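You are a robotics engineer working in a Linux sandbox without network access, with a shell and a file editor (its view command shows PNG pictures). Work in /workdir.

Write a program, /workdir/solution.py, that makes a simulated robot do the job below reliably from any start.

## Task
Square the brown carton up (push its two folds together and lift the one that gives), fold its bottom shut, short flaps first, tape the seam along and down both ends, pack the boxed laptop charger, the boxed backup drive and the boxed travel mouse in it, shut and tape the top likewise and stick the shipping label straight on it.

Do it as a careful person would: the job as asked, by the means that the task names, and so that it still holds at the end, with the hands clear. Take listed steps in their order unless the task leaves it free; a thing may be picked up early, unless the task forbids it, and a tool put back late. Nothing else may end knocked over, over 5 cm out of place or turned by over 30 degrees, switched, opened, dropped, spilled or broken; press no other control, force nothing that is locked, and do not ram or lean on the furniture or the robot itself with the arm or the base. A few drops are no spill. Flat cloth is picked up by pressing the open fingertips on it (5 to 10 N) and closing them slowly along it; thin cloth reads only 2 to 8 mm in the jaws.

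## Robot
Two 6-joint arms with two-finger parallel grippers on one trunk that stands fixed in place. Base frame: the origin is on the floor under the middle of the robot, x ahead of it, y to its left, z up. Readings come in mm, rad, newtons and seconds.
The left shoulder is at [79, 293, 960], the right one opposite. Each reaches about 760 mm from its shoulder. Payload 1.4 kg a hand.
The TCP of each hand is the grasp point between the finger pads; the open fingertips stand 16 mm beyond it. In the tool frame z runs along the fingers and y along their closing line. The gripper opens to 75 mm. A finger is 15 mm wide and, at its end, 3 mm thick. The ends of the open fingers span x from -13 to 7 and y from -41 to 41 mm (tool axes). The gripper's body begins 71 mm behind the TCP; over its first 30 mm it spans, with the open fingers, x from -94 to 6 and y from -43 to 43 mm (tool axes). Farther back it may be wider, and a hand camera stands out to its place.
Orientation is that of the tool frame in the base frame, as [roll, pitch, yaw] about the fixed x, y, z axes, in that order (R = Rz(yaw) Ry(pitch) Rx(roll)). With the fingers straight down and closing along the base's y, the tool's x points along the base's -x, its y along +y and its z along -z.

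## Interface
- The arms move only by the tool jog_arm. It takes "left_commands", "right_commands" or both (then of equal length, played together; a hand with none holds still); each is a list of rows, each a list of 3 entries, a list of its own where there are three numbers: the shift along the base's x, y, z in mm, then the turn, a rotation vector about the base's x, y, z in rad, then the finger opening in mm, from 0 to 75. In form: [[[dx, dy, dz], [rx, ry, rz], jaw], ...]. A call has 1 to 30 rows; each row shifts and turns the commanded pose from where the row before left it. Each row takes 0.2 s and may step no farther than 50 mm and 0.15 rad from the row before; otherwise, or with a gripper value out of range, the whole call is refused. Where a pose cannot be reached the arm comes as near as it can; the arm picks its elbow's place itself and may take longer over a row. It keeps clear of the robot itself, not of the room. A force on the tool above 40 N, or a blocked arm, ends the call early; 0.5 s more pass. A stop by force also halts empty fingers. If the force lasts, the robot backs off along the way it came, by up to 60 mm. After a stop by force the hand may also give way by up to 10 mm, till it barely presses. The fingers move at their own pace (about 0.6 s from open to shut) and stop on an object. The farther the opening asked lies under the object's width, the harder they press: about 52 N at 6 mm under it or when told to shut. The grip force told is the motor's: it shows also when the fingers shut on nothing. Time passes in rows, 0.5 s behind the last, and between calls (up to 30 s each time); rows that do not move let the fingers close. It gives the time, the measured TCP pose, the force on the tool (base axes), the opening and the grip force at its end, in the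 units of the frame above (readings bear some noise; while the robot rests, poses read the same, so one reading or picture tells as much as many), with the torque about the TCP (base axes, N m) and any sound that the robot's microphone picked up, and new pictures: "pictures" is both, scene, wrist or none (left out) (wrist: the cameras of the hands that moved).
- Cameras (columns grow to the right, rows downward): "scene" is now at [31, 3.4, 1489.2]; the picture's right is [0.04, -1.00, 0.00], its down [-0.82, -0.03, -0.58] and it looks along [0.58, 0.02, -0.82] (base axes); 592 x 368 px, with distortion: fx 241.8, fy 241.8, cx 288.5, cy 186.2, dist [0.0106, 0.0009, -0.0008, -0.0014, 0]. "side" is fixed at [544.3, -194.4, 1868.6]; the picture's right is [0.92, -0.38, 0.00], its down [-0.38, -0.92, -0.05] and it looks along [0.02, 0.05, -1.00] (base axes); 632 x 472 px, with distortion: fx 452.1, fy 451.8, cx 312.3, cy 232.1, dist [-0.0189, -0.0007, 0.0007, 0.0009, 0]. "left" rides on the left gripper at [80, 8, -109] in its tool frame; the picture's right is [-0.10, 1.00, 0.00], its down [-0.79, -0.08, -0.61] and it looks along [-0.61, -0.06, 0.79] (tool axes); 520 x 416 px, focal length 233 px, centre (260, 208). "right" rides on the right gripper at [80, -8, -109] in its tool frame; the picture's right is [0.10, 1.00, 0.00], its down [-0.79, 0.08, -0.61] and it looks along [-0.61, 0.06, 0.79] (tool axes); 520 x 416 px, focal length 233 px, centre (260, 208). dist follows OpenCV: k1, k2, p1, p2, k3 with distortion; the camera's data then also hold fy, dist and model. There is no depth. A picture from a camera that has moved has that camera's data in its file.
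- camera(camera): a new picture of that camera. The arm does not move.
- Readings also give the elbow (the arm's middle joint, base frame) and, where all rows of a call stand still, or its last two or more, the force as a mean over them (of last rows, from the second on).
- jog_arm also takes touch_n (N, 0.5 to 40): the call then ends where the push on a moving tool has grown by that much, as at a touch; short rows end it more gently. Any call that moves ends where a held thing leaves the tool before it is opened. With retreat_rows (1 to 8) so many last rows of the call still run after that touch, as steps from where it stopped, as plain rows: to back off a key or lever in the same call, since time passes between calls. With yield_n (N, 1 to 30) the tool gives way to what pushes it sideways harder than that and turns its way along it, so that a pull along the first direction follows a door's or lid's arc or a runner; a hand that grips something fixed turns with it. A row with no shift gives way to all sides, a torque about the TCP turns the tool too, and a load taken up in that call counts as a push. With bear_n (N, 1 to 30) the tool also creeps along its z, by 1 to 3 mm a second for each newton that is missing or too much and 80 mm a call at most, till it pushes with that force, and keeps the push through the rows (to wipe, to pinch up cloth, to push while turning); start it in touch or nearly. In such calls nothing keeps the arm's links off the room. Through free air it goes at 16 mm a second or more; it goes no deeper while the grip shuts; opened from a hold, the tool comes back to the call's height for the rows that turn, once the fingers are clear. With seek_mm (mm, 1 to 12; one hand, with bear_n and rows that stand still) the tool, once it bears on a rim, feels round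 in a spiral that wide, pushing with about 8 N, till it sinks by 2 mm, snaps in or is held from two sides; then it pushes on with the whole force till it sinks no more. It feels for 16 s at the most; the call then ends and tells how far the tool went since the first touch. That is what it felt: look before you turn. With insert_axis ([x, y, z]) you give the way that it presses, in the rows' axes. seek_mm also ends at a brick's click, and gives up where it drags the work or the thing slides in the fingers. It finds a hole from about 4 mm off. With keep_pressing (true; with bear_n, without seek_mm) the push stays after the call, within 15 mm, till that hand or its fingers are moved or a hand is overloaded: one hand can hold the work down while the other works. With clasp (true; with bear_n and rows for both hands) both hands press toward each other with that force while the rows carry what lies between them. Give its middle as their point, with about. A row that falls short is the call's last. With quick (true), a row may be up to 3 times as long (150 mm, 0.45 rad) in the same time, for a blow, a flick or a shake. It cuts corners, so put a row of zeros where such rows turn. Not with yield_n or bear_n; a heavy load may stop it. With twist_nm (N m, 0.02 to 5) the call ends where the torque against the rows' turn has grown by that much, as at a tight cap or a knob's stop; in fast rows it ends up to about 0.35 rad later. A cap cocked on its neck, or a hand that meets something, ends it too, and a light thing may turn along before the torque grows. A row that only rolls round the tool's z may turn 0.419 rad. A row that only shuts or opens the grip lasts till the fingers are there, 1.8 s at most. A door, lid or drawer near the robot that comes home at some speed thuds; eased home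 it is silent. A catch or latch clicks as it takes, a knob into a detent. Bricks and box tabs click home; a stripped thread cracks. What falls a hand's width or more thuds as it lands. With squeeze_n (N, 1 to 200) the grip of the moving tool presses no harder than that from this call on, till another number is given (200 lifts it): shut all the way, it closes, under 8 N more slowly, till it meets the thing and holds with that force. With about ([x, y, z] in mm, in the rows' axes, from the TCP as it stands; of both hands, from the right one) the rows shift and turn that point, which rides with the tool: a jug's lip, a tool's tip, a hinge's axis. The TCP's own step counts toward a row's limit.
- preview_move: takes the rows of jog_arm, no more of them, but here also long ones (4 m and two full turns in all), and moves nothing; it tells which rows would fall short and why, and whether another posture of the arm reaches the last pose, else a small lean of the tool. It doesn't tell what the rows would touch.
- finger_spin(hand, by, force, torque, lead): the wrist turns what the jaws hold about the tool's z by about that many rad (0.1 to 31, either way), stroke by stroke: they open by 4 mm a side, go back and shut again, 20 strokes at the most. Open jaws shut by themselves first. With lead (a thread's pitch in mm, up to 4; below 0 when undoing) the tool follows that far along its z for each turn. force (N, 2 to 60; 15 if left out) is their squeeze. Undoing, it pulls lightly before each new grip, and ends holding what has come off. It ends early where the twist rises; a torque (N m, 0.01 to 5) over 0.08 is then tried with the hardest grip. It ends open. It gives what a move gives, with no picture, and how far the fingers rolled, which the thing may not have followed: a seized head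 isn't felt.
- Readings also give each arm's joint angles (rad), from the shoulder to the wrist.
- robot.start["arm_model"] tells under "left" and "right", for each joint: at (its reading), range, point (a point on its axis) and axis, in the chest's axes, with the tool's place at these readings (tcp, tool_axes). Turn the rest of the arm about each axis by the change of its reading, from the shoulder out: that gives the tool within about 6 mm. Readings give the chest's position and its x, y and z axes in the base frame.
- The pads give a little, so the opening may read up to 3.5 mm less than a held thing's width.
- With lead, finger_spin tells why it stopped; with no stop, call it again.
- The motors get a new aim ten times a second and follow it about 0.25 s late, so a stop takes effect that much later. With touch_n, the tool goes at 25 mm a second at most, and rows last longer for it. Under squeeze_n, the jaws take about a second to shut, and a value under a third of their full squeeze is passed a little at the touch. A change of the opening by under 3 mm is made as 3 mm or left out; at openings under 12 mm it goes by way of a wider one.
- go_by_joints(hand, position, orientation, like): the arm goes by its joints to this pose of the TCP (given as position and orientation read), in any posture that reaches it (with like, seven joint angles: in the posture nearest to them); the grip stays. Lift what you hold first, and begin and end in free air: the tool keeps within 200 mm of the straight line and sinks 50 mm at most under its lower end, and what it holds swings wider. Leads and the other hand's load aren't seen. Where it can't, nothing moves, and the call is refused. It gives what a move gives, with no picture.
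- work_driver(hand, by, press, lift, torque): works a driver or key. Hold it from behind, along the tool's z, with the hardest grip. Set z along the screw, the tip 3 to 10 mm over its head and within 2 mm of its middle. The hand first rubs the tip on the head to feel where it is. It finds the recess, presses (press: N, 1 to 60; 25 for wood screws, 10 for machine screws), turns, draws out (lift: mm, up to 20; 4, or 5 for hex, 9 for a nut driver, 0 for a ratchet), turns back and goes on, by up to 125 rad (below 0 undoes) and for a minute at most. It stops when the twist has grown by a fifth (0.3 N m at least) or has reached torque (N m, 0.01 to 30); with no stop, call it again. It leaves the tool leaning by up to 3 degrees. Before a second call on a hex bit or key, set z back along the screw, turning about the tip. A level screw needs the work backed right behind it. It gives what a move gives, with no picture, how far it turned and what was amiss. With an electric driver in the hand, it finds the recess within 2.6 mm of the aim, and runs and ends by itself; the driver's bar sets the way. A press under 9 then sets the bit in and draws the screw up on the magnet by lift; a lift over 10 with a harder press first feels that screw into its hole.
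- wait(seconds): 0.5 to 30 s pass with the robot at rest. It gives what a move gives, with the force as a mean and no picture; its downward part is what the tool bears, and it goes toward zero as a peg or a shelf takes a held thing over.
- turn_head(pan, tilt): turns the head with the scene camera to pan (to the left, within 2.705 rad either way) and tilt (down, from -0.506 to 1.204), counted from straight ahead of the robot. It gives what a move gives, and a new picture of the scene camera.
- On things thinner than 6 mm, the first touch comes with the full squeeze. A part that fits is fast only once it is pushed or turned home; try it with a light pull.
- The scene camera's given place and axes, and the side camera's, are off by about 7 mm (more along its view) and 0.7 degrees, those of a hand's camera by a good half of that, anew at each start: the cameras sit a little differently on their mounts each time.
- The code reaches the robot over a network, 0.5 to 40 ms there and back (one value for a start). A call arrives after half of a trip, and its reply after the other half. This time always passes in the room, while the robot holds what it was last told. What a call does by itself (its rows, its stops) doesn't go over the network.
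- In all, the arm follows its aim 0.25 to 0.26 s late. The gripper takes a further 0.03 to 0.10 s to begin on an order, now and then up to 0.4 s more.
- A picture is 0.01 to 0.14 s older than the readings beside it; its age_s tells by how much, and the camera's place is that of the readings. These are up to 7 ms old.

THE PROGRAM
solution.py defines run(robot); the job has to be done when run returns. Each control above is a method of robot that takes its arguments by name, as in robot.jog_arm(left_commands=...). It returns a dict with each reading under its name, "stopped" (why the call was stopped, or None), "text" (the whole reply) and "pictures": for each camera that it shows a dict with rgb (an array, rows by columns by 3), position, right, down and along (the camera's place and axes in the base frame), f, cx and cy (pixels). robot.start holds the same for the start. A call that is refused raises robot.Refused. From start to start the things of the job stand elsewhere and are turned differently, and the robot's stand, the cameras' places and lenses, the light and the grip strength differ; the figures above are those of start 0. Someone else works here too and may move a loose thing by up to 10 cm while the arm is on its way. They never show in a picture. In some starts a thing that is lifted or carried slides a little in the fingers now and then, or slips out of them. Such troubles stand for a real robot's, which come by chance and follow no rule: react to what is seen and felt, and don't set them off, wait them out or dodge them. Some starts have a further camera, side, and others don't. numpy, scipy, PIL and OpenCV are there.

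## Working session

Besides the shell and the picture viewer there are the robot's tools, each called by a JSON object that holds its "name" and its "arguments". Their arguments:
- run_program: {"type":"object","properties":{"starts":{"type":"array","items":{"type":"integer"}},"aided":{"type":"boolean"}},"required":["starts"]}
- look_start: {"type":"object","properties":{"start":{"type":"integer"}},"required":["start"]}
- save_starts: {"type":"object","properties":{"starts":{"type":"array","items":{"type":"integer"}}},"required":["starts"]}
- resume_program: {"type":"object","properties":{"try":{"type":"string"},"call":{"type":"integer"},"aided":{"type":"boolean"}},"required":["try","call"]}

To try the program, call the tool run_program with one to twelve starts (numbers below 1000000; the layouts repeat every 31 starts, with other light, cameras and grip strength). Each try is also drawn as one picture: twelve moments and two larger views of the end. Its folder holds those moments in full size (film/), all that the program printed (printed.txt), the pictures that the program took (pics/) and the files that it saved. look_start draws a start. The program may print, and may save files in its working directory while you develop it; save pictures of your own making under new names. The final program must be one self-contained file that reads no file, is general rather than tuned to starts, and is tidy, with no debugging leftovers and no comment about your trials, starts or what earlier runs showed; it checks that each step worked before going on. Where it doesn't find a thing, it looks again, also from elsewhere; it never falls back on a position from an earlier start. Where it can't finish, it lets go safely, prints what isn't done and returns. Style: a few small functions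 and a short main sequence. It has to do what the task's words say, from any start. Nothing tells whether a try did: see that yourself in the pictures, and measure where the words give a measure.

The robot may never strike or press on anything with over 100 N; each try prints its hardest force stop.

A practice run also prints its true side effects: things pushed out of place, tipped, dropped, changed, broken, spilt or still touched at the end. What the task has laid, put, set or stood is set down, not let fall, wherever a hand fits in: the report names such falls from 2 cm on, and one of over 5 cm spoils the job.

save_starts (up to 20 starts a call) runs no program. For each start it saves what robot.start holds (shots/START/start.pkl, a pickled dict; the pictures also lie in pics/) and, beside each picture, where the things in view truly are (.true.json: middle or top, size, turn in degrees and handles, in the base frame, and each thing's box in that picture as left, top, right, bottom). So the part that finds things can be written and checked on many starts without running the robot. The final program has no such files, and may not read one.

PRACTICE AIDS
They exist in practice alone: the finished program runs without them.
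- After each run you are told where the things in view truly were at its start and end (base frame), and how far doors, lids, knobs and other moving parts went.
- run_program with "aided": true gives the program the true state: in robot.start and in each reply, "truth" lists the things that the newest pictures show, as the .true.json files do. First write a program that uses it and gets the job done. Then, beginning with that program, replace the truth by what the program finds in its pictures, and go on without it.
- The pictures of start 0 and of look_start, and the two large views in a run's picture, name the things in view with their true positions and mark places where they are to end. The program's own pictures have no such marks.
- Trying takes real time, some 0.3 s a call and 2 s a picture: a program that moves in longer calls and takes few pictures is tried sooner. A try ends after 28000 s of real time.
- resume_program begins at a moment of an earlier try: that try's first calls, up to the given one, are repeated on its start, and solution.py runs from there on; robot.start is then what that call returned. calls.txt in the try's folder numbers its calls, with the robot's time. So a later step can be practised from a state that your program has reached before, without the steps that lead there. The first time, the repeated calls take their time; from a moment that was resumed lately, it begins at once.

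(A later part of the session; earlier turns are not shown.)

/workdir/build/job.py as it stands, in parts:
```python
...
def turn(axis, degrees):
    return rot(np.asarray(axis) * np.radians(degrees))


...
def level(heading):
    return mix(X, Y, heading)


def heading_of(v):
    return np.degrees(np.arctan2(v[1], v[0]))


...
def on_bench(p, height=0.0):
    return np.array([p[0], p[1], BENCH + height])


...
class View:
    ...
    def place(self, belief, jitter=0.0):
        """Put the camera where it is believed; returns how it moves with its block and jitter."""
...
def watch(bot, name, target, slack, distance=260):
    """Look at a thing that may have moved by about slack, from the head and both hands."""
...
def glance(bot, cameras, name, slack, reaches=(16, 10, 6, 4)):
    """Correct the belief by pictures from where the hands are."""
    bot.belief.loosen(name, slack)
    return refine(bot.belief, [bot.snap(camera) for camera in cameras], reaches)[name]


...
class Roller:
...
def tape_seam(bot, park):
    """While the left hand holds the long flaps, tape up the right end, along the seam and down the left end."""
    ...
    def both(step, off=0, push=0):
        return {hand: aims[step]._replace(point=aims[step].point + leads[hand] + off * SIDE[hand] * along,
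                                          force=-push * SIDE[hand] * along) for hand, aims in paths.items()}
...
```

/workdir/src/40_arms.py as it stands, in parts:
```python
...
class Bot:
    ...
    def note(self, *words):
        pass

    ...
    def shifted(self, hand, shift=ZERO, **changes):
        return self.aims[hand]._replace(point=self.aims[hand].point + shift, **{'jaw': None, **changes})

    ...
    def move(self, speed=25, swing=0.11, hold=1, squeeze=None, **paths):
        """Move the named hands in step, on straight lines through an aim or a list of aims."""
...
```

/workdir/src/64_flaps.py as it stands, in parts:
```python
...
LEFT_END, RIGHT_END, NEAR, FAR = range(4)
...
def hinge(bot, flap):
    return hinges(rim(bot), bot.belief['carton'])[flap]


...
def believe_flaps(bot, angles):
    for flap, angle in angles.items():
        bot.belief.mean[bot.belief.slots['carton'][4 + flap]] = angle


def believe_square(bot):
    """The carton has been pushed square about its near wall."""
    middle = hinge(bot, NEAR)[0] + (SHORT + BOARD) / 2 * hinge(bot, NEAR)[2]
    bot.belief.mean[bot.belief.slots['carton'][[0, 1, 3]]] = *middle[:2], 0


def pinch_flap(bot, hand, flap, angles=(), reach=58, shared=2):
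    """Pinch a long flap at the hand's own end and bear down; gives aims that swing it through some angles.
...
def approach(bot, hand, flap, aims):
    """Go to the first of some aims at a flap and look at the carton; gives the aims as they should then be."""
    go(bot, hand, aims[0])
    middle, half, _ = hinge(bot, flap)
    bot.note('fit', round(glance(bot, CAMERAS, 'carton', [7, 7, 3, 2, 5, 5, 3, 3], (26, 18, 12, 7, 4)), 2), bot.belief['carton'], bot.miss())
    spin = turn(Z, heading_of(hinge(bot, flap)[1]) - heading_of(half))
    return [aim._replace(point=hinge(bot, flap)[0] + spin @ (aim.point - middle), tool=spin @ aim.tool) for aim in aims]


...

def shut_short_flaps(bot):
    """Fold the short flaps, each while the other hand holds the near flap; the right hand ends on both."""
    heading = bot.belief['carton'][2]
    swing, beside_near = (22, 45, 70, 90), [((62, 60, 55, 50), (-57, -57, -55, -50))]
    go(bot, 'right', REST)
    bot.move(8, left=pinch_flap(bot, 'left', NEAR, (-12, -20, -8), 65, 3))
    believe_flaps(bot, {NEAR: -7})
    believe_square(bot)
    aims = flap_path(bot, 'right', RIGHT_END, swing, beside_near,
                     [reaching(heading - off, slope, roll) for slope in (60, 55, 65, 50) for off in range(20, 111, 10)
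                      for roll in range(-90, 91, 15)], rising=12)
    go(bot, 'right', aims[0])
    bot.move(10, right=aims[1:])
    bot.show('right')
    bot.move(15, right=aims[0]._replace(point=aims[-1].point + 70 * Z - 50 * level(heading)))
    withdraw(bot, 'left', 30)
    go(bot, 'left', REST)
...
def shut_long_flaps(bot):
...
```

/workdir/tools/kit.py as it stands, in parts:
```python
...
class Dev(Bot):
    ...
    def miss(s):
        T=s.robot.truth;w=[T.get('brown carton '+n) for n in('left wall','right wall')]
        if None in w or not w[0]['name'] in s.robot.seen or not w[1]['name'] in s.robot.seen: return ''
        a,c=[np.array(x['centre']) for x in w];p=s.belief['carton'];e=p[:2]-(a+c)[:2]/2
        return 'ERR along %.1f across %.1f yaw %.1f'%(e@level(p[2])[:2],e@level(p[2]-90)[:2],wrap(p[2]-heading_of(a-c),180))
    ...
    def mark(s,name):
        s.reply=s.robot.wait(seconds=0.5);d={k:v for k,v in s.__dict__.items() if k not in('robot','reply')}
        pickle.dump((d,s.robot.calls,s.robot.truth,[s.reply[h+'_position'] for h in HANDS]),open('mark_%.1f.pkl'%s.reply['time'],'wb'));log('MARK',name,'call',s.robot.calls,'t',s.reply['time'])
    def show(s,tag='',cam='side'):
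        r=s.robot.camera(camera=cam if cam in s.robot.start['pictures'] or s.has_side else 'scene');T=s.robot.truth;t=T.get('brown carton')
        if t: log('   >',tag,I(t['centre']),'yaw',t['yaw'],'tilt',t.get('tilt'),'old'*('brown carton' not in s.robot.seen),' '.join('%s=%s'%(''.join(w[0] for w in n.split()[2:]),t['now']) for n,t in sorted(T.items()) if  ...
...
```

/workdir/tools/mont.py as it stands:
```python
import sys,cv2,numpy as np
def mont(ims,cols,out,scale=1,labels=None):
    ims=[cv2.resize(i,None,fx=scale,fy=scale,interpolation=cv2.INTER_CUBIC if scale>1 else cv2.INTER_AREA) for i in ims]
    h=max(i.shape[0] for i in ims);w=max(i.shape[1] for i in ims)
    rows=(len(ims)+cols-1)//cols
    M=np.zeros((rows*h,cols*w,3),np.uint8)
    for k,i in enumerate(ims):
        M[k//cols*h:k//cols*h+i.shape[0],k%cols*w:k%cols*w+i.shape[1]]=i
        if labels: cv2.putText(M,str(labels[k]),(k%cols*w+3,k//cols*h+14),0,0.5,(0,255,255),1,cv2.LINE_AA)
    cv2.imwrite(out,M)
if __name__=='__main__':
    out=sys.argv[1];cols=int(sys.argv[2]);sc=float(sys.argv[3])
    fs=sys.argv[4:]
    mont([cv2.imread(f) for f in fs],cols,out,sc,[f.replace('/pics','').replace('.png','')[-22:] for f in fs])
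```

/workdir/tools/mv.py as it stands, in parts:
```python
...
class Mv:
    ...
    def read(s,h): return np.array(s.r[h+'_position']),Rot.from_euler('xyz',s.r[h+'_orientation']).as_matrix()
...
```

```bash
cd /workdir && cat src/20_sight.py; cat tools/lg tools/last.py
```

```text
# ---------------------------------------------------------------- estimating from pictures

Solid = namedtuple('Solid', 'colour corners')
ARM_SIGMA = np.r_[[0.009] * 3, [0.035] * 3, 8, 4, 3, [4] * 3, [0.006] * 3]
HEAD_SIGMA = np.r_[[7] * 3, [0.012] * 3]
JITTER = np.r_[[0.0022] * 3, [0.0042] * 3]


class Belief:
    """All that is estimated (arm errors, camera mounts, things), as one Gaussian in named blocks."""

    def __init__(self):
        self.mean, self.cov, self.slots, self.shapes = np.zeros(0), np.zeros((0, 0)), {}, {}

    def __getitem__(self, name):
        return self.mean[self.slots[name]]

    def set(self, name, value, sigma, shape=None):
        self.drop(name)
        self.slots[name] = len(self.mean) + np.arange(len(sigma))
        self.mean = np.r_[self.mean, np.broadcast_to(value, len(sigma))]
        self.cov = np.pad(self.cov, (0, len(sigma)))
        self.loosen(name, sigma)
        if shape:
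            self.shapes[name] = shape

    def loosen(self, name, sigma):
        self.cov[self.slots[name], self.slots[name]] += np.square(sigma)

    def drop(self, name):
        self.shapes.pop(name, None)
        gone = self.slots.pop(name, None)
        if gone is not None:
            self.mean = np.delete(self.mean, gone)
            self.cov = np.delete(np.delete(self.cov, gone, 0), gone, 1)
            self.slots = {k: v - len(gone) * (v[0] > gone[0]) for k, v in self.slots.items()}

    def solids(self, name):
        return self.shapes[name](self[name])


class View:
    """A picture, its colour classes, and where its camera is believed to be."""

    def __init__(self, camera, picture, joints=None, mount=None):
        self.camera, self.joints, self.mount = camera, joints, mount
        self.rgb = cv2.GaussianBlur(np.asarray(picture['rgb'], np.float32), (0, 0), 0.8)
        self.focal = np.array([picture['f'], picture.get('fy', picture['f'])])
        self.centre = np.array([picture['cx'], picture['cy']])
        self.dist = picture.get('dist', np.zeros(5))
        self.told = camera_pose(picture)
        self.eye, self.axes = self.told
        self.masks = {}

    def place(self, belief, jitter=0.0):
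        """Put the camera where it is believed; returns how it moves with its block and jitter."""
        block = belief[self.camera]
        if self.joints is None:
            self.eye, self.axes = self.told[0] + block[:3], rot(block[3:]) @ self.told[1]
            return np.eye(6), np.zeros((6, 6))
        points, tool, axes = true_arm(self.camera, self.joints + jitter, block)
        self.eye = points[-1] + tool @ (self.mount[0] + block[9:12])
        self.axes = tool @ rot(block[12:]) @ self.mount[1]
        by_joint = np.vstack([np.cross(axes, self.eye - points[:6]).T, axes.T])
        return np.hstack([by_joint, np.eye(6, 3), np.kron(np.eye(2), tool)]), by_joint

    def project(self, points):
        local = (points - self.eye) @ self.axes
        xy = local[..., :2] / np.maximum(local[..., 2:], 1.0)
        k1, k2, p1, p2, k3 = self.dist
        r2 = np.minimum(np.square(xy).sum(-1, keepdims=True), 4)
        skew = np.array([p2, p1])
        xy = xy * (1 + r2 * (k1 + r2 * (k2 + r2 * k3)) + 2 * (xy @ skew)[..., None]) + r2 * skew
        return self.centre + self.focal * xy

    def sample(self, image, points):
        return read_at(image, self.project(points))

    def bench_colour(self):
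        ground = self.sample(self.rgb, bench_grid(0, 10)[25:60, 25:125]).reshape(-1, 3)
        ground = ground[ground.min(1) > 40]
        low, high = np.percentile(ground.min(1), [75, 92])
        return np.median(ground[(ground.min(1) >= low) & (ground.min(1) <= high)], 0)

    def classify(self, bench_colour):
        """Sort the pixels by their colour relative to that of the bench top."""
        logs = np.log((self.rgb + 4) / (bench_colour + 4))
        red, blue, light = logs[..., 0] - logs[..., 1], logs[..., 2] - logs[..., 1], logs.mean(2)
        off_mat, off_roll = np.hypot(red + 0.385, blue + 0.07), red - 0.13 + 0.53 * blue
        masks = dict(
            mat=(off_mat < 0.08) & (light > -1.4),
            bench=(abs(red) < 0.09) & (abs(blue) < 0.12) & (light > -0.6),
            card=(np.hypot(red - 0.17, blue + 0.21) < 0.08) & (light > -1.8),
            blue=(blue > 0.2) & (red < -0.09),
            green=(red < -0.14) & (abs(blue - 0.39 * red - 0.07) < 0.09) & (off_mat > 0.06),
            orange=(red > 0.15) & (blue < -0.6 * red) & (off_roll > 0.02 - 0.5 * np.maximum(0, blue + 0.3)),
            tape=(red > 0.25) & (blue < -0.33) & (off_roll < 0.02) & (off_roll > -0.15),
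            red=(red > 0.55) & (blue > -0.25),
            dark=(light < -0.8) & (abs(red + 0.03) < 0.15) & (blue > -0.11) & (blue < 0.21),
            white=(light > -0.3) & (abs(red + 0.04) < 0.06) & (blue > 0.045))
        masks['open'] = np.ones(red.shape, bool)
        if self.joints is not None:
            blobs = cv2.connectedComponents(masks['dark'].astype(np.uint8))[1]
            hand = (blobs == np.bincount(blobs[-60:].ravel(), masks['dark'][-60:].ravel()).argmax())
            masks['open'] = cv2.dilate(hand.astype(np.uint8), np.ones((5, 5))) == 0
        self.masks = {name: (mask & masks['open']).astype(np.float32) for name, mask in masks.items()}

    def beside(self, colour):
        """What may lie next to the outline of a solid of this colour."""
        if colour in ('mat', 'white'):
            return self.masks['bench' if colour == 'mat' else 'dark']
        return self.masks['open'] * (1 - self.masks[colour]) * (1 - self.masks['dark'])


def camera_pose(picture):
    u, _, vt = np.linalg.svd(np.column_stack([picture[k] for k in ('right', 'down', 'along')]))
    return np.array(picture['position'], float), u @ vt


def read_at(image, pixels):
    return cv2.remap(image, pixels.astype(np.float32), None, cv2.INTER_LINEAR)


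def bench_grid(height, step):
    x, y = np.meshgrid(np.arange(100, 850, step), np.arange(-850, 550, step), indexing='ij')
    return np.dstack([x, y, np.full(x.shape, BENCH + height)])


def prism(colour, outline, rise):
    """A convex solid: an outline and the same outline shifted by rise."""
    return Solid(colour, np.vstack([outline, np.asarray(outline) + rise]))


def slab(colour, middle, half_a, half_b, rise):
    return prism(colour, middle + np.array([half_a + half_b, half_b - half_a,
                                            -half_a - half_b, half_a - half_b]), rise)


def faces(solid):
    """Outward normals and offsets of a solid's sides, then of its two ends."""
    first, second = np.split(solid.corners, 2)
    along = np.roll(first, -1, 0) - first
    normals = np.vstack([np.cross(along, second - first), [np.cross(along[0], along[1])] * 2])
    on_face = np.vstack([first, first[:1], second[:1]])
    normals *= (np.sign((normals * (on_face - solid.corners.mean(0))).sum(1))
                / np.linalg.norm(normals, axis=1))[:, None]
    return normals, (normals * on_face).sum(1)


def ray_depth(solid, eye, rays):
    """How far rays from the eye go before they meet the solid (inf where they miss it)."""
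    normals, offsets = faces(solid)
    rate = rays @ normals.T + 1e-12
    depth = (offsets - normals @ eye) / rate
    enter, leave = np.where(rate < 0, depth, 0).max(1), np.where(rate > 0, depth, np.inf).min(1)
    return np.where(enter < leave, enter, np.inf)


def outline_edges(solid, eye):
    """Index pairs of the corners between which the solid's outline runs."""
    normals, offsets = faces(solid)
    seen = normals @ eye > offsets
    n = len(seen) - 2
    return [pair for k in range(n) for pair, other in (
        ((k, (k + 1) % n), n), ((n + k, n + (k + 1) % n), n + 1), ((k, n + k), (k - 1) % n))
        if seen[k] != seen[other]]


def outline_points(view, solids, others):
    """Points on the visible outline: solid index, corner weights, outward direction, edge number."""
    corners = np.vstack([solid.corners for solid in solids])
    rows, first = [], 0
    for index, solid in enumerate(solids):
        for i, j in outline_edges(solid, view.eye):
            a, b = solid.corners[i], solid.corners[j]
            count = int(np.linalg.norm(b - a) / 7 + 0.5)
            if count:
                out = unit(np.cross(a - view.eye, b - view.eye))
                out *= np.sign(out @ (a - solid.corners.mean(0)))
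                rows += [(index, first + i, first + j, (k + 0.5) / count, *out) for k in range(count)]
        first += len(solid.corners)
    rows = np.array(rows)
    index, i, j = rows[:, :3].astype(int).T
    weights = np.eye(first)[i] * (1 - rows[:, 3:4]) + np.eye(first)[j] * rows[:, 3:4]
    rays = weights @ corners - view.eye
    pixels = view.project(weights @ corners)
    keep = (rays @ view.axes[:, 2] > 40) & (pixels > 4).all(1)
    keep &= (pixels < np.array(view.rgb.shape[1::-1]) - 5).all(1)
    rays += rows[:, 4:] * (rays @ view.axes[:, 2:]) * 3 / view.focal[0]
    colours = np.array([solid.colour for solid in solids])[index]
    for solid in solids + others:
        depth = ray_depth(solid, view.eye, rays)
        keep &= (depth > 0.995) & (np.isinf(depth) | (colours != solid.colour))
    return colours[keep], weights[keep], rows[keep, 4:], (i * first + j)[keep]


Match = namedtuple('Match', 'name weights pixels normals trust expected')


def match_outline(view, belief, name, reach):
    """Search across the thing's expected outline, up to reach pixels, for its colour's border."""
    solids = belief.solids(name)
    others = [solid for other in belief.shapes if other != name for solid in belief.solids(other)]
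    colours, weights, outward, edge = outline_points(view, solids, others)
    if not len(edge):
        return Match(name, weights, np.zeros((0, 2)), np.zeros((0, 2)), np.zeros(0), 0)
    pixels = view.project(weights @ np.vstack([solid.corners for solid in solids]))
    normals = outward @ view.axes[:, :2]
    normals /= np.linalg.norm(normals, axis=1)[:, None]
    steps = np.arange(-reach - 3, reach + 3.1, 0.5)
    lines = pixels[:, None] + steps[:, None] * normals[:, None]
    rgb = read_at(view.rgb, lines)
    slope = np.linalg.norm(rgb[:, 7:-5] - rgb[:, 5:-7], axis=2)
    score = np.zeros_like(slope)
    for colour in set(colours):
        border = read_at(view.masks[colour], lines)[:, :-12] * read_at(view.beside(colour), lines)[:, 12:]
        score[colours == colour] = (border * slope)[colours == colour]
    row, peak = np.arange(len(edge)), score.argmax(1).clip(1, score.shape[1] - 2)
    before, top, after = (slope[row, peak + k] for k in (-1, 0, 1))
    found = (score[row, peak] > 5) & (top >= before) & (top >= after)
    shift = steps[peak + 6] + 0.25 * (before - after) / np.minimum(before - 2 * top + after, -1e-3)
    crowd = np.bincount(edge, found)[edge]
    return Match(name, weights[found], (pixels + shift[:, None] * normals)[found], normals[found],
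                 1 / (0.3 + 0.12 * crowd[found]), len(edge))


def corner_slopes(belief, name):
    """A thing's corners and their derivatives by its parameters."""
    def corners(values):
        return np.vstack([solid.corners for solid in belief.shapes[name](values)])
    here = corners(belief[name])
    return here, np.dstack([(corners(belief[name] + step) - here) / 1e-3
                            for step in 1e-3 * np.eye(len(belief[name]))])


def misfit(view, belief, key, matches, shapes):
    """The matched points' distances from the outlines (pixels), and their Jacobian."""
    by_block, by_jitter = view.place(belief, belief[key])
    errors, jacobians = [], []
    for match in matches:
        corners, slopes = shapes[match.name]
        points = match.weights @ corners
        local = (points - view.eye) @ view.axes
        across = match.normals * view.focal / local[:, 2:]
        by_point = np.c_[across, -(across * local[:, :2]).sum(1) / local[:, 2]] @ view.axes.T
        by_camera = np.c_[-by_point, np.cross(by_point, points - view.eye)]
        jacobian = np.zeros((len(points), len(belief.mean)))
        jacobian[:, belief.slots[view.camera]] = by_camera @ by_block
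        jacobian[:, belief.slots[key]] = by_camera @ by_jitter
        jacobian[:, belief.slots[match.name]] = np.einsum(
            'nk,nkp->np', by_point, np.tensordot(match.weights, slopes, 1))
        errors.append(((view.project(points) - match.pixels) * match.normals).sum(1))
        jacobians.append(jacobian)
    return np.hstack(errors), np.vstack(jacobians)


def refine(belief, views, reaches, names=None, rough=False):
    """Fit the belief to the views; returns for each thing the share of its outline that fits."""
    names = names or list(belief.shapes)
    for key in range(len(views)):
        belief.set(key, 0, JITTER)
    prior, prior_info = belief.mean.copy(), np.linalg.inv(belief.cov)
    for reach in reaches:
        matches = []
        for key, view in enumerate(views):
            view.place(belief, belief[key])
            matches.append([match_outline(view, belief, name, reach) for name in names])
        for _ in range(3):
            shapes = {name: corner_slopes(belief, name) for name in names}
            info, pull, fits = prior_info.copy(), prior_info @ (belief.mean - prior), []
            for key, view in enumerate(views):
                errors, jacobian = misfit(view, belief, key, matches[key], shapes)
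                weight = np.hstack([m.trust for m in matches[key]]) / (1 + (errors / (reach / 4)) ** 2)
                weight /= max(1, reach / 4) ** 2
                info += jacobian.T @ (jacobian * weight[:, None])
                pull += jacobian.T @ (errors * weight)
                fits += np.split(abs(errors) < 1.5, np.cumsum([len(m.trust) for m in matches[key]])[:-1])
            belief.mean -= np.linalg.solve(info, pull)
    if not rough:
        belief.cov = np.linalg.inv(info)
    for key in range(len(views)):
        belief.drop(key)
    good = np.reshape([fit.sum() for fit in fits], (len(views), -1)).sum(0)
    expected = np.array([[m.expected for m in row] for row in matches]).sum(0)
    return dict(zip(names, good / (expected + 3)))


def top_view(views, colour, grid):
    """For each grid point, the share of the pictures that show this colour there."""
    votes, voters = 0, 0.3
    for view in views:
        rays = grid - view.eye
        good = (rays @ view.axes[:, 2] > 50) & (-rays[..., 2] > 0.35 * np.linalg.norm(rays, axis=2))
        votes = votes + good * view.sample(view.masks[colour], grid)
        voters = voters + good * view.sample(view.masks['open'], grid)
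    return (votes / voters).astype(np.float32)


def search(views, shape, height, turns):
    """Slide and turn a shape's top view over the bench; returns its best [x, y, turn] and score."""
    grid, best = bench_grid(height, 5), (None, -np.inf)
    colours = {solid.colour for solid in shape(ZERO)}
    maps = {colour: top_view(views, colour, grid) for colour in colours}
    half = int(max(np.hypot(*solid.corners[:, :2].T).max() for solid in shape(ZERO)) / 5) + 6
    for angle in turns:
        score = 0
        for colour in colours:
            stamp = np.zeros((2 * half + 1,) * 2, np.float32)
            for solid in shape([0, 0, angle]):
                hull = cv2.convexHull(np.round((solid.corners[:, 1::-1] / 5 + half) * 8).astype(np.int32))
                if solid.colour == colour or stamp.any():
                    cv2.fillConvexPoly(stamp, hull, float(solid.colour == colour), shift=3)
            rim = cv2.dilate(stamp, np.ones((9, 9))) - stamp
            score = score + cv2.filter2D(maps[colour], -1, (stamp - rim) / stamp.sum(),
                                         borderType=cv2.BORDER_CONSTANT) / len(colours)
        if score.max() > best[1]:
            best = np.r_[grid.reshape(-1, 3)[score.argmax(), :2], angle], score.max()
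    return best
#!/bin/bash
cut -c1-${2:-200} $(ls -d /workdir/runs/* | tail -1)/log.txt | tail -${1:-60} | sed -E 's/ +/ /g; s/\[ /[/g; s/\.0([],  ])/\1/g'
import sys,glob,os,subprocess
# last.py N cols scale [pattern] [run]
n,cols,sc=sys.argv[1:4];pat=sys.argv[4] if len(sys.argv)>4 else ''
run=sys.argv[5] if len(sys.argv)>5 else sorted(glob.glob('/workdir/runs/*'))[-1]
fs=[f for f in sorted(glob.glob(run+'/pics/*.png')) if any(p in os.path.basename(f) for p in pat.split(','))][-int(n):]
subprocess.run(['python3','/workdir/tools/mont.py','/workdir/v/g.png',cols,sc]+fs);print(run,[os.path.basename(f) for f in fs])
```

```bash
cd /workdir && python3 - <<'EOF'
import re
p='src/64_flaps.py';s=open(p).read()
s=s.replace('''def believe_square(bot):
    """The carton has been pushed square about its near wall."""
    middle = hinge(bot, NEAR)[0] + (SHORT + BOARD) / 2 * hinge(bot, NEAR)[2]
    bot.belief.mean[bot.belief.slots['carton'][[0, 1, 3]]] = *middle[:2], 0
''','''def wall_pose(bot, flap):
    middle, half, _ = hinge(bot, flap)
    return [*middle[:2], heading_of(half)]


def carried(aim, start, goal):
    """An aim that rides with a thing from one pose on the bench to another."""
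    spin = turn(Z, goal[2] - start[2])
    return aim._replace(point=on_bench(goal) + spin @ (aim.point - on_bench(start)), tool=spin @ aim.tool)


def believe_near_wall(bot, wall, skew):
    middle = on_bench(wall) + (SHORT + BOARD) / 2 * level(wall[2] - 90 + skew)
    bot.belief.mean[bot.belief.slots['carton'][:4]] = *middle[:2], wall[2], skew
''')
s=s.replace('''    middle, half, _ = hinge(bot, flap)
    bot.note('fit', round(glance(bot, CAMERAS, 'carton', [7, 7, 3, 2, 5, 5, 3, 3], (26, 18, 12, 7, 4)), 2), bot.belief['carton'], bot.miss())
    spin = turn(Z, heading_of(hinge(bot, flap)[1]) - heading_of(half))
    return [aim._replace(point=hinge(bot, flap)[0] + spin @ (aim.point - middle), tool=spin @ aim.tool) for aim in aims]
''','''    before = wall_pose(bot, flap)
    check_carton(bot)
    return [carried(aim, before, wall_pose(bot, flap)) for aim in aims]


def check_carton(bot):
    bot.note('fit', round(glance(bot, CAMERAS, 'carton', [7, 7, 3, 2, 5, 5, 3, 3], (26, 18, 12, 7, 4)), 2), bot.belief['carton'], bot.miss())
''')
s=s.replace('''def shut_short_flaps(bot):
    """Fold the short flaps, each while the other hand holds the near flap; the right hand ends on both."""
    heading = bot.belief['carton'][2]
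    swing, beside_near = (22, 45, 70, 90), [((62, 60, 55, 50), (-57, -57, -55, -50))]
    go(bot, 'right', REST)
    bot.move(8, left=pinch_flap(bot, 'left', NEAR, (-12, -20, -8), 65, 3))
    believe_flaps(bot, {NEAR: -7})
    believe_square(bot)
''','''def draw_to(bot, place):
    """Draw the carton to its place by the near flap, bend that flap clear of the short ones, and keep hold."""
    go(bot, 'right', REST)
    aims = pinch_flap(bot, 'left', NEAR, (0, -12, -20, -8), 65, 3)
    wall = [*(on_bench(place) + (SHORT + BOARD) / 2 * level(place[2] + 90))[:2], place[2]]
    aims = [carried(aim, wall_pose(bot, NEAR), wall) for aim in aims]
    bot.move(6, 0.04, left=[bot.shifted('left', force=ZERO), aims[0]._replace(force=ZERO)])
    bot.move(8, left=aims[1:])
    believe_flaps(bot, {NEAR: -7})
    believe_near_wall(bot, wall, bot.belief['carton'][3])
    check_carton(bot)


def shut_short_flaps(bot, place):
    """Fold the short flaps, each while the other hand holds the near flap; the right hand ends on both."""
    draw_to(bot, place)
    believe_near_wall(bot, wall_pose(bot, NEAR), 0)
    heading = bot.belief['carton'][2]
    swing, beside_near = (22, 45, 70, 90), [((62, 60, 55, 50), (-57, -57, -55, -50))]
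''')
open(p,'w').write(s)
EOF
tools/sol <<'EOF'
b.edge=(X,280.);place=[450,-165,133]
shut_short_flaps(b,place);shut_long_flaps(b);b.mark('top shut')
tape_seam(b,[425,-590,32]);b.show('taped');b.mark('top taped')
b.note(watch(b,'carton',on_bench(b.belief['carton'],90),[8,8,4,1,1,1,1,1])[1],b.belief['carton'],b.miss());b.mark('watched')
EOF
```

```text
(no output)
```

{"name": "resume_program", "arguments": {"try": "103_start1", "call": 489, "aided": true}}

```text
start 1: the program ran to its end; ended at 993 s after 66 calls; force stops 0; side effects: carton front top is still touched; picture: runs/104_start1/film.png
truly, at the start (base frame, mm): brown carton middle [450.0, -115.0, 742.0], turned -90.0 degrees; boxed laptop charger middle [350.0, 186.0, 757.0], turned 62.0 degrees; brown carton inside top [410.0, -115.0, 818.0], turned -90.0 degrees; boxed backup drive middle [489.0, 132.0, 752.0], turned -122.0 degrees; boxed travel mouse middle [402.0, 323.0, 758.0], turned 32.0 degrees; shipping label middle [614.0, 120.0, 815.0], turned -90.0 degrees; brown carton left bottom flap middle [370.0, -85.0, 748.0], turned to 0.0 degrees (shut 90.0, open 0.0); brown carton front bottom flap middle [366.0, -115.0, 742.0], turned to 0.0 degrees (shut 90.0, open 0.0); brown carton left wall middle [450.0, -85.0, 748.0], turned to 2.0 degrees (shut 90.0, open 0.0); brown carton back bottom flap middle [366.0, -265.0, 751.0], turned to 0.0 degrees (shut 90.0, open 0.0); brown carton back wall middle [450.0, -265.0, 751.0], turned to 178.0 degrees (shut 90.0, open 0.0); brown carton left top flap middle [530.0, -85.0, 748.0], turned to 0.0 degrees (shut 90.0, open 0.0); brown carton front top flap middle [534.0, -115.0, 742.0], turned to 0.0 degrees (shut 90.0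, open 0.0); brown carton back top flap middle [534.0, -265.0, 751.0], turned to 0.0 degrees (shut 90.0, open 0.0); label feeder middle [640.0, 120.0, 777.0], turned -90.0 degrees
truly, at the end (base frame, mm): brown carton middle [506.0, -112.0, 787.0], turned -49.0 degrees; boxed laptop charger middle [421.0, -189.0, 764.0], turned 132.0 degrees; boxed backup drive middle [474.0, -144.0, 759.0], turned -50.0 degrees; boxed travel mouse middle [478.0, -143.0, 789.0], turned -50.0 degrees; shipping label middle [614.0, 120.0, 815.0], turned -90.0 degrees; brown carton right top flap middle [494.0, -217.0, 830.0], turned to 88.1 degrees (shut 90.0, open 0.0); brown carton left top flap middle [406.0, -112.0, 830.0], turned to 89.2 degrees (shut 90.0, open 0.0); brown carton front top flap middle [478.0, -136.0, 844.0], turned to 73.8 degrees (shut 90.0, open 0.0); brown carton left wall middle [380.0, -84.0, 787.0], turned to 88.0 degrees (shut 90.0, open 0.0); brown carton right wall middle [520.0, -245.0, 787.0], turned to 88.0 degrees (shut 90.0, open 0.0); brown carton back top flap middle [393.0, -217.0, 871.0], turned to -1.3 degrees (shut 90.0, open 0.0); brown carton left bottom flap middle [406.0, -112.0, 745.0], turned to 89.7 degrees (shut 90.0, open 0.0); brown carton right bottom flap middle [494.0, -217.0, 745.0], turned to 89.7 degrees (shut 90.0, open 0.0); brown carton back wall middle [393.0, -217.0, 787.0], turned to 92.0 degrees (shut 90.0, open 0.0); brown carton front bottom flap middle [477.0, -137.0, 742.0], turned to 90.0 degrees (shut 90.0, open 0.0); brown carton back bottom flap middle [422.0, -192.0, 742.0], turned to 90.0 degrees (shut 90.0, open 0.0)
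truly, parts that move: brown carton left bottom flap turns from 90 (shut) to 0 (open) degrees: 0 at the start, 0 to 89.8 on the way, 89.7 at the end; brown carton front bottom flap turns from 90 (shut) to 0 (open) degrees: 0 at the start, 0 to 90.1 on the way, 90 at the end; brown carton left wall turns from 90 (shut) to 0 (open) degrees: 2 at the start, 2 to 88.1 on the way, 88 at the end; brown carton back bottom flap turns from 90 (shut) to 0 (open) degrees: 0 at the start, 0 to 90.1 on the way, 90 at the end; brown carton back wall turns from 90 (shut) to 0 (open) degrees: 178 at the start, 91.9 to 178 on the way, 92 at the end; brown carton left top flap turns from 90 (shut) to 0 (open) degrees: 0 at the start, 0 to 90.2 on the way, 89.2 at the end; brown carton front top flap turns from 90 (shut) to 0 (open) degrees: 0 at the start, -27.6 to 73.9 on the way, 73.8 at the end; brown carton back top flap turns from 90 (shut) to 0 (open) degrees: 0 at the start, -9 to 1.2 on the way, -1.3 at the end
```

```bash
cd /workdir && tools/lg 70 220; python3 tools/last.py 6 3 0.7
```

```text
go:843 896 r [437 -304 1336] e [-3 -4 -2] [-1 1 0] F [-1 0 -1] g75 
 # ease left 14 (-56, 50, -2)
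go:843 898 l [330 -111 952] e [-3 4 2] [1 0 -1] F [2 -1 0] g30 
 # fit 0.42 [465.4 -172.8 125.2 2.1 -4.9 1.4 1.4 -3.2] ERR along -1.3 across -0.4 yaw -0.2
pinch_fla:1174 901 l [352 -144 904] e [-5 5 4] [1 0 0] F [-2 2 -1] g30 
pinch_fla:1175 903 l [352 -144 904] e [-5 5 4] [1 0 0] F [-2 2 0] g2 
pinch_fla:1177 904 l [353 -143 904] e [-4 6 5] [1 0 0] F [0 0 6] g2 
draw_to:1246 905 l [339 -149 904] e [3 6 5] [1 -2 -1] F [4 -1 2] g2 
draw_to:1247 907 l [327 -157 904] e [-2 5 5] [1 -1 0] F [1 -1 6] g2 
 # fit 0.29 [451.6 -163.4 132.2 3.7 -5.2 0.1 -9.4 -5.2] ERR along -0.4 across -0.2 yaw 0.1
 # ease right 0 (72, 60, 30)
go:843 913 r [505 -308 903] e [0 -2 0] [-1 -1 0] F [-1 1 0] g0 
shut_shor:1263 917 r [446 -243 834] e [-10 0 2] [0 1 1] F [0 1 6] g0 
 > right [507 -109 787] yaw -48 tilt 90 bbf=90 btf=-9 ftf=-5.4 lbf=89.7 lw=88 rbf=89.7 rtf=85.6 
shut_shor:1265 919 r [488 -284 902] e [-2 -4 0] [-1 0 0] F [-2 0 -1] g0 
withdraw:1184 920 l [329 -157 905] e [0 4 6] [1 0 0] F [-1 1 0] g30 
withdraw:1186 922 l [298 -139 949] e [0 -1 4] [0 0 -1] F [0 -2 0] g30 
go:843 927 l [440 305 1342] e [1 5 4] [-1 -1 1] F [0 0 -1] g30 
 > free [507 -109 787] yaw -48 tilt 90 bbf=90 ftf=-5.4 lbf=89.7 lw=88 rbf=89.7 rtf=42.2 
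 # ease right 14 (-44, 65, 5)
go:842 931 r [440 -271 1014] e [0 0 -4] [1 0 2] F [0 0 1] g0 
go:843 932 r [429 -264 950] e [-5 0 -2] [0 1 1] F [2 1 1] g30 
 # fit 0.61 [449.8 -163.4 133.2 1.7 1.2 56.7 -0.6 -4.5] ERR along -0.2 across -1.8 yaw 0.9
pinch_fla:1174 935 r [447 -283 892] e [-6 -2 0] [0 0 0] F [-2 0 0] g30 
pinch_fla:1175 936 r [448 -281 891] e [-4 0 -1] [0 0 0] F [-1 0 1] g3 
pinch_fla:1177 937 r [449 -281 892] e [-4 0 0] [0 0 0] F [-1 0 5] g2 
shut_shor:1270 939 r [445 -285 892] e [-3 -1 0] [0 0 -1] F [0 0 13] g2 
 # ease left 20 (-48, 50, -90)
go:843 944 l [320 -94 909] e [-4 3 6] [0 0 -1] F [0 0 1] g0 
 # fit 0.36 [451.7 -164.2 132.5 2.1 -0.4 57.3 -8.9 -3.2] ERR along -1.3 across 0.4 yaw 0.6
press_fla:1228 948 l [387 -146 845] e [1 -4 12] [-2 -1 0] F [-1 -1 5] g0 
 > left [506 -110 787] yaw -48 tilt 90 btf=-7 fbf=90 ftf=-5.4 ltf=73.8 lw=88 rbf=89.7 rtf=42.2 
withdraw:1184 950 r [443 -285 888] e [-6 -1 -4] [0 1 0] F [-1 0 -1] g30 
withdraw:1186 952 r [425 -270 942] e [-1 0 -4] [0 0 1] F [1 0 -1] g30 
 # ease right 4 (42, 75, 0)
go:843 956 r [472 -237 939] e [-2 -2 1] [0 -1 0] F [1 1 0] g75 
 # fit 0.44 [451.9 -164.8 132.3 2.1 73.4 42.1 -1.7 -4.9] ERR along -1.9 across 0.1 yaw 0.3
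press_fla:1228 960 r [448 -218 831] e [-7 -2 1] [0 1 1] F [0 0 4] g75 
 > right [506 -110 787] yaw -48 tilt 90 ftf=-5.4 lbf=89.7 ltf=89.1 lw=88 rbf=89.7 rtf=89.8 
withdraw:1186 962 l [362 -112 913] e [1 1 4] [0 0 0] F [1 0 -1] g0 
 > covered [506 -110 787] yaw -48 tilt 90 ftf=-5.4 lbf=89.7 ltf=89.6 lw=88 rbf=89.7 rtf=90.3 
 # ease left 6 (-49, 10, -5)
go:842 966 l [419 -6 984] e [-2 3 0] [0 2 1] F [2 -1 0] g0 
go:843 968 l [407 7 906] e [-3 3 2] [0 1 1] F [0 0 0] g30 
 # fit 0.38 [451.1 -164.5 131.9 2. 88.2 92.4 -1.2 -4.7] ERR along -1.1 across -0.2 yaw -0.1
pinch_fla:1174 970 l [451 -44 900] e [-2 1 8] [-1 0 0] F [-2 2 0] g30 
pinch_fla:1175 972 l [452 -43 899] e [-2 2 7] [0 0 0] F [-1 1 2] g2 
pinch_fla:1177 973 l [452 -42 899] e [-1 3 7] [0 0 0] F [3 -3 5] g2 
shut_long:1286 976 l [419 -72 886] e [-3 0 7] [-2 1 0] F [0 0 5] g2 
withdraw:1186 978 r [440 -225 915] e [-3 1 -3] [0 0 0] F [1 1 -1] g75 
go:843 982 r [438 -298 1333] e [-1 2 -5] [-1 1 1] F [0 0 0] g75 
shut_long:1289 984 l [402 -88 856] e [-6 -3 3] [-1 1 -2] F [-1 -1 4] g2 !!2
 # ease left 17 (-38, 40, 0)
 # ease right 20 (80, 60, 0)
go:843 988 r [509 -182 890] e [-2 -1 0] [-1 0 0] F [-3 0 0] g0 
 # fit 0.56 [450.1 -165.4 131.3 2.5 84.2 87.9 -1.2 70.9] ERR along -0.7 across -0.6 yaw 0.3
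shut_long:1296 991 r [508 -185 854] e [6 4 4] [1 -2 0] F [3 1 6] g0 
withdraw:1184 992 l [405 -83 850] e [-4 2 -2] [0 1 0] F [0 0 -1] g14 !!2
 TROUBLE a pose is out of reach ["left hand out of reach, approached as far as the arm can: row 3 (row 3: the arm would meet the robot's body; short by 17 mm and 0.035 rad)"] [array([397, -78, 853])]
FAILED Trouble('a pose is out of reach') [('run', 6), ('shut_long_flaps', 1297), ('withdraw', 1186)]
 > [506 -112 787] yaw -49 tilt 90 bbf=90 fbf=90 ftf=73.8 lbf=89.7 ltf=89.2 lw=88 rbf=89.7 rtf=88.1 
/workdir/runs/104_start1 ['599_left.png', '600_right.png', '609_scene.png', '610_left.png', '611_right.png', '615_side.png']
```

View /workdir/v/g.png

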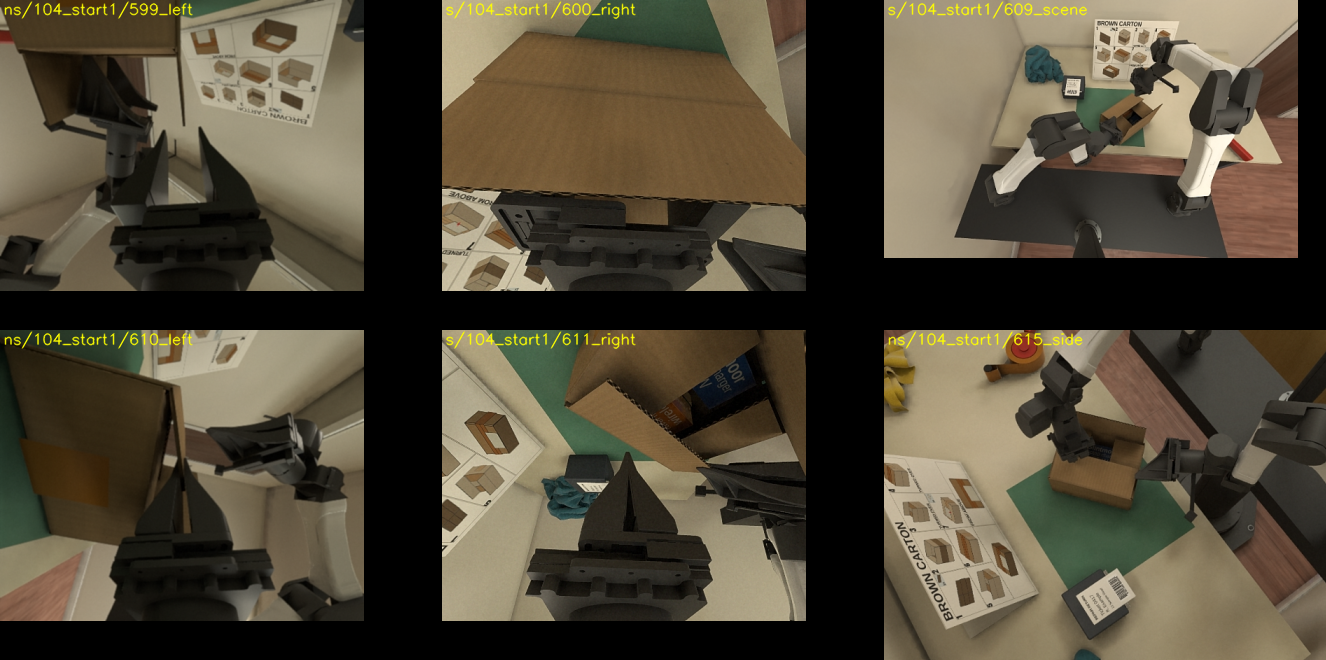

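```bash
cd /workdir && cat tools/g5.py tools/g6.py | cut -c1-260
```

```text
import sys; sys.path.insert(0,'/workdir/tools')
from kit import *
explain(6)
for x,y,psi in((455,-165,133),(455,-150,137)):
  for rm in(167,94.5):
    b=dry('035');b.belief.set('carton',[x,y,psi,-16*(rm>100),0,0,0,-5],[1]*8,partial(box_shape,rm));b.travel(left=REST,right=REST)
    print(x,y,psi,rm);shut_short_flaps(b);shut_long_flaps(b)
import sys; sys.path.insert(0,'/workdir/tools')
from kit import *
explain(14)
for rm in(167,94.5):
  for x,y,psi in((440,-165,129),(465,-178,122.6),(455,-170,127),(455,-145,124),(440,-150,120),(470,-160,132)):
    b=dry('035');b.belief.set('carton',[x,y,psi,0,90,90,90,90],[1]*8,partial(box_shape,rm));b.travel(left=REST,right=REST);b.jaws['right']=22
    print(rm,x,y,psi,end='');hold_beside_seam(b)
```

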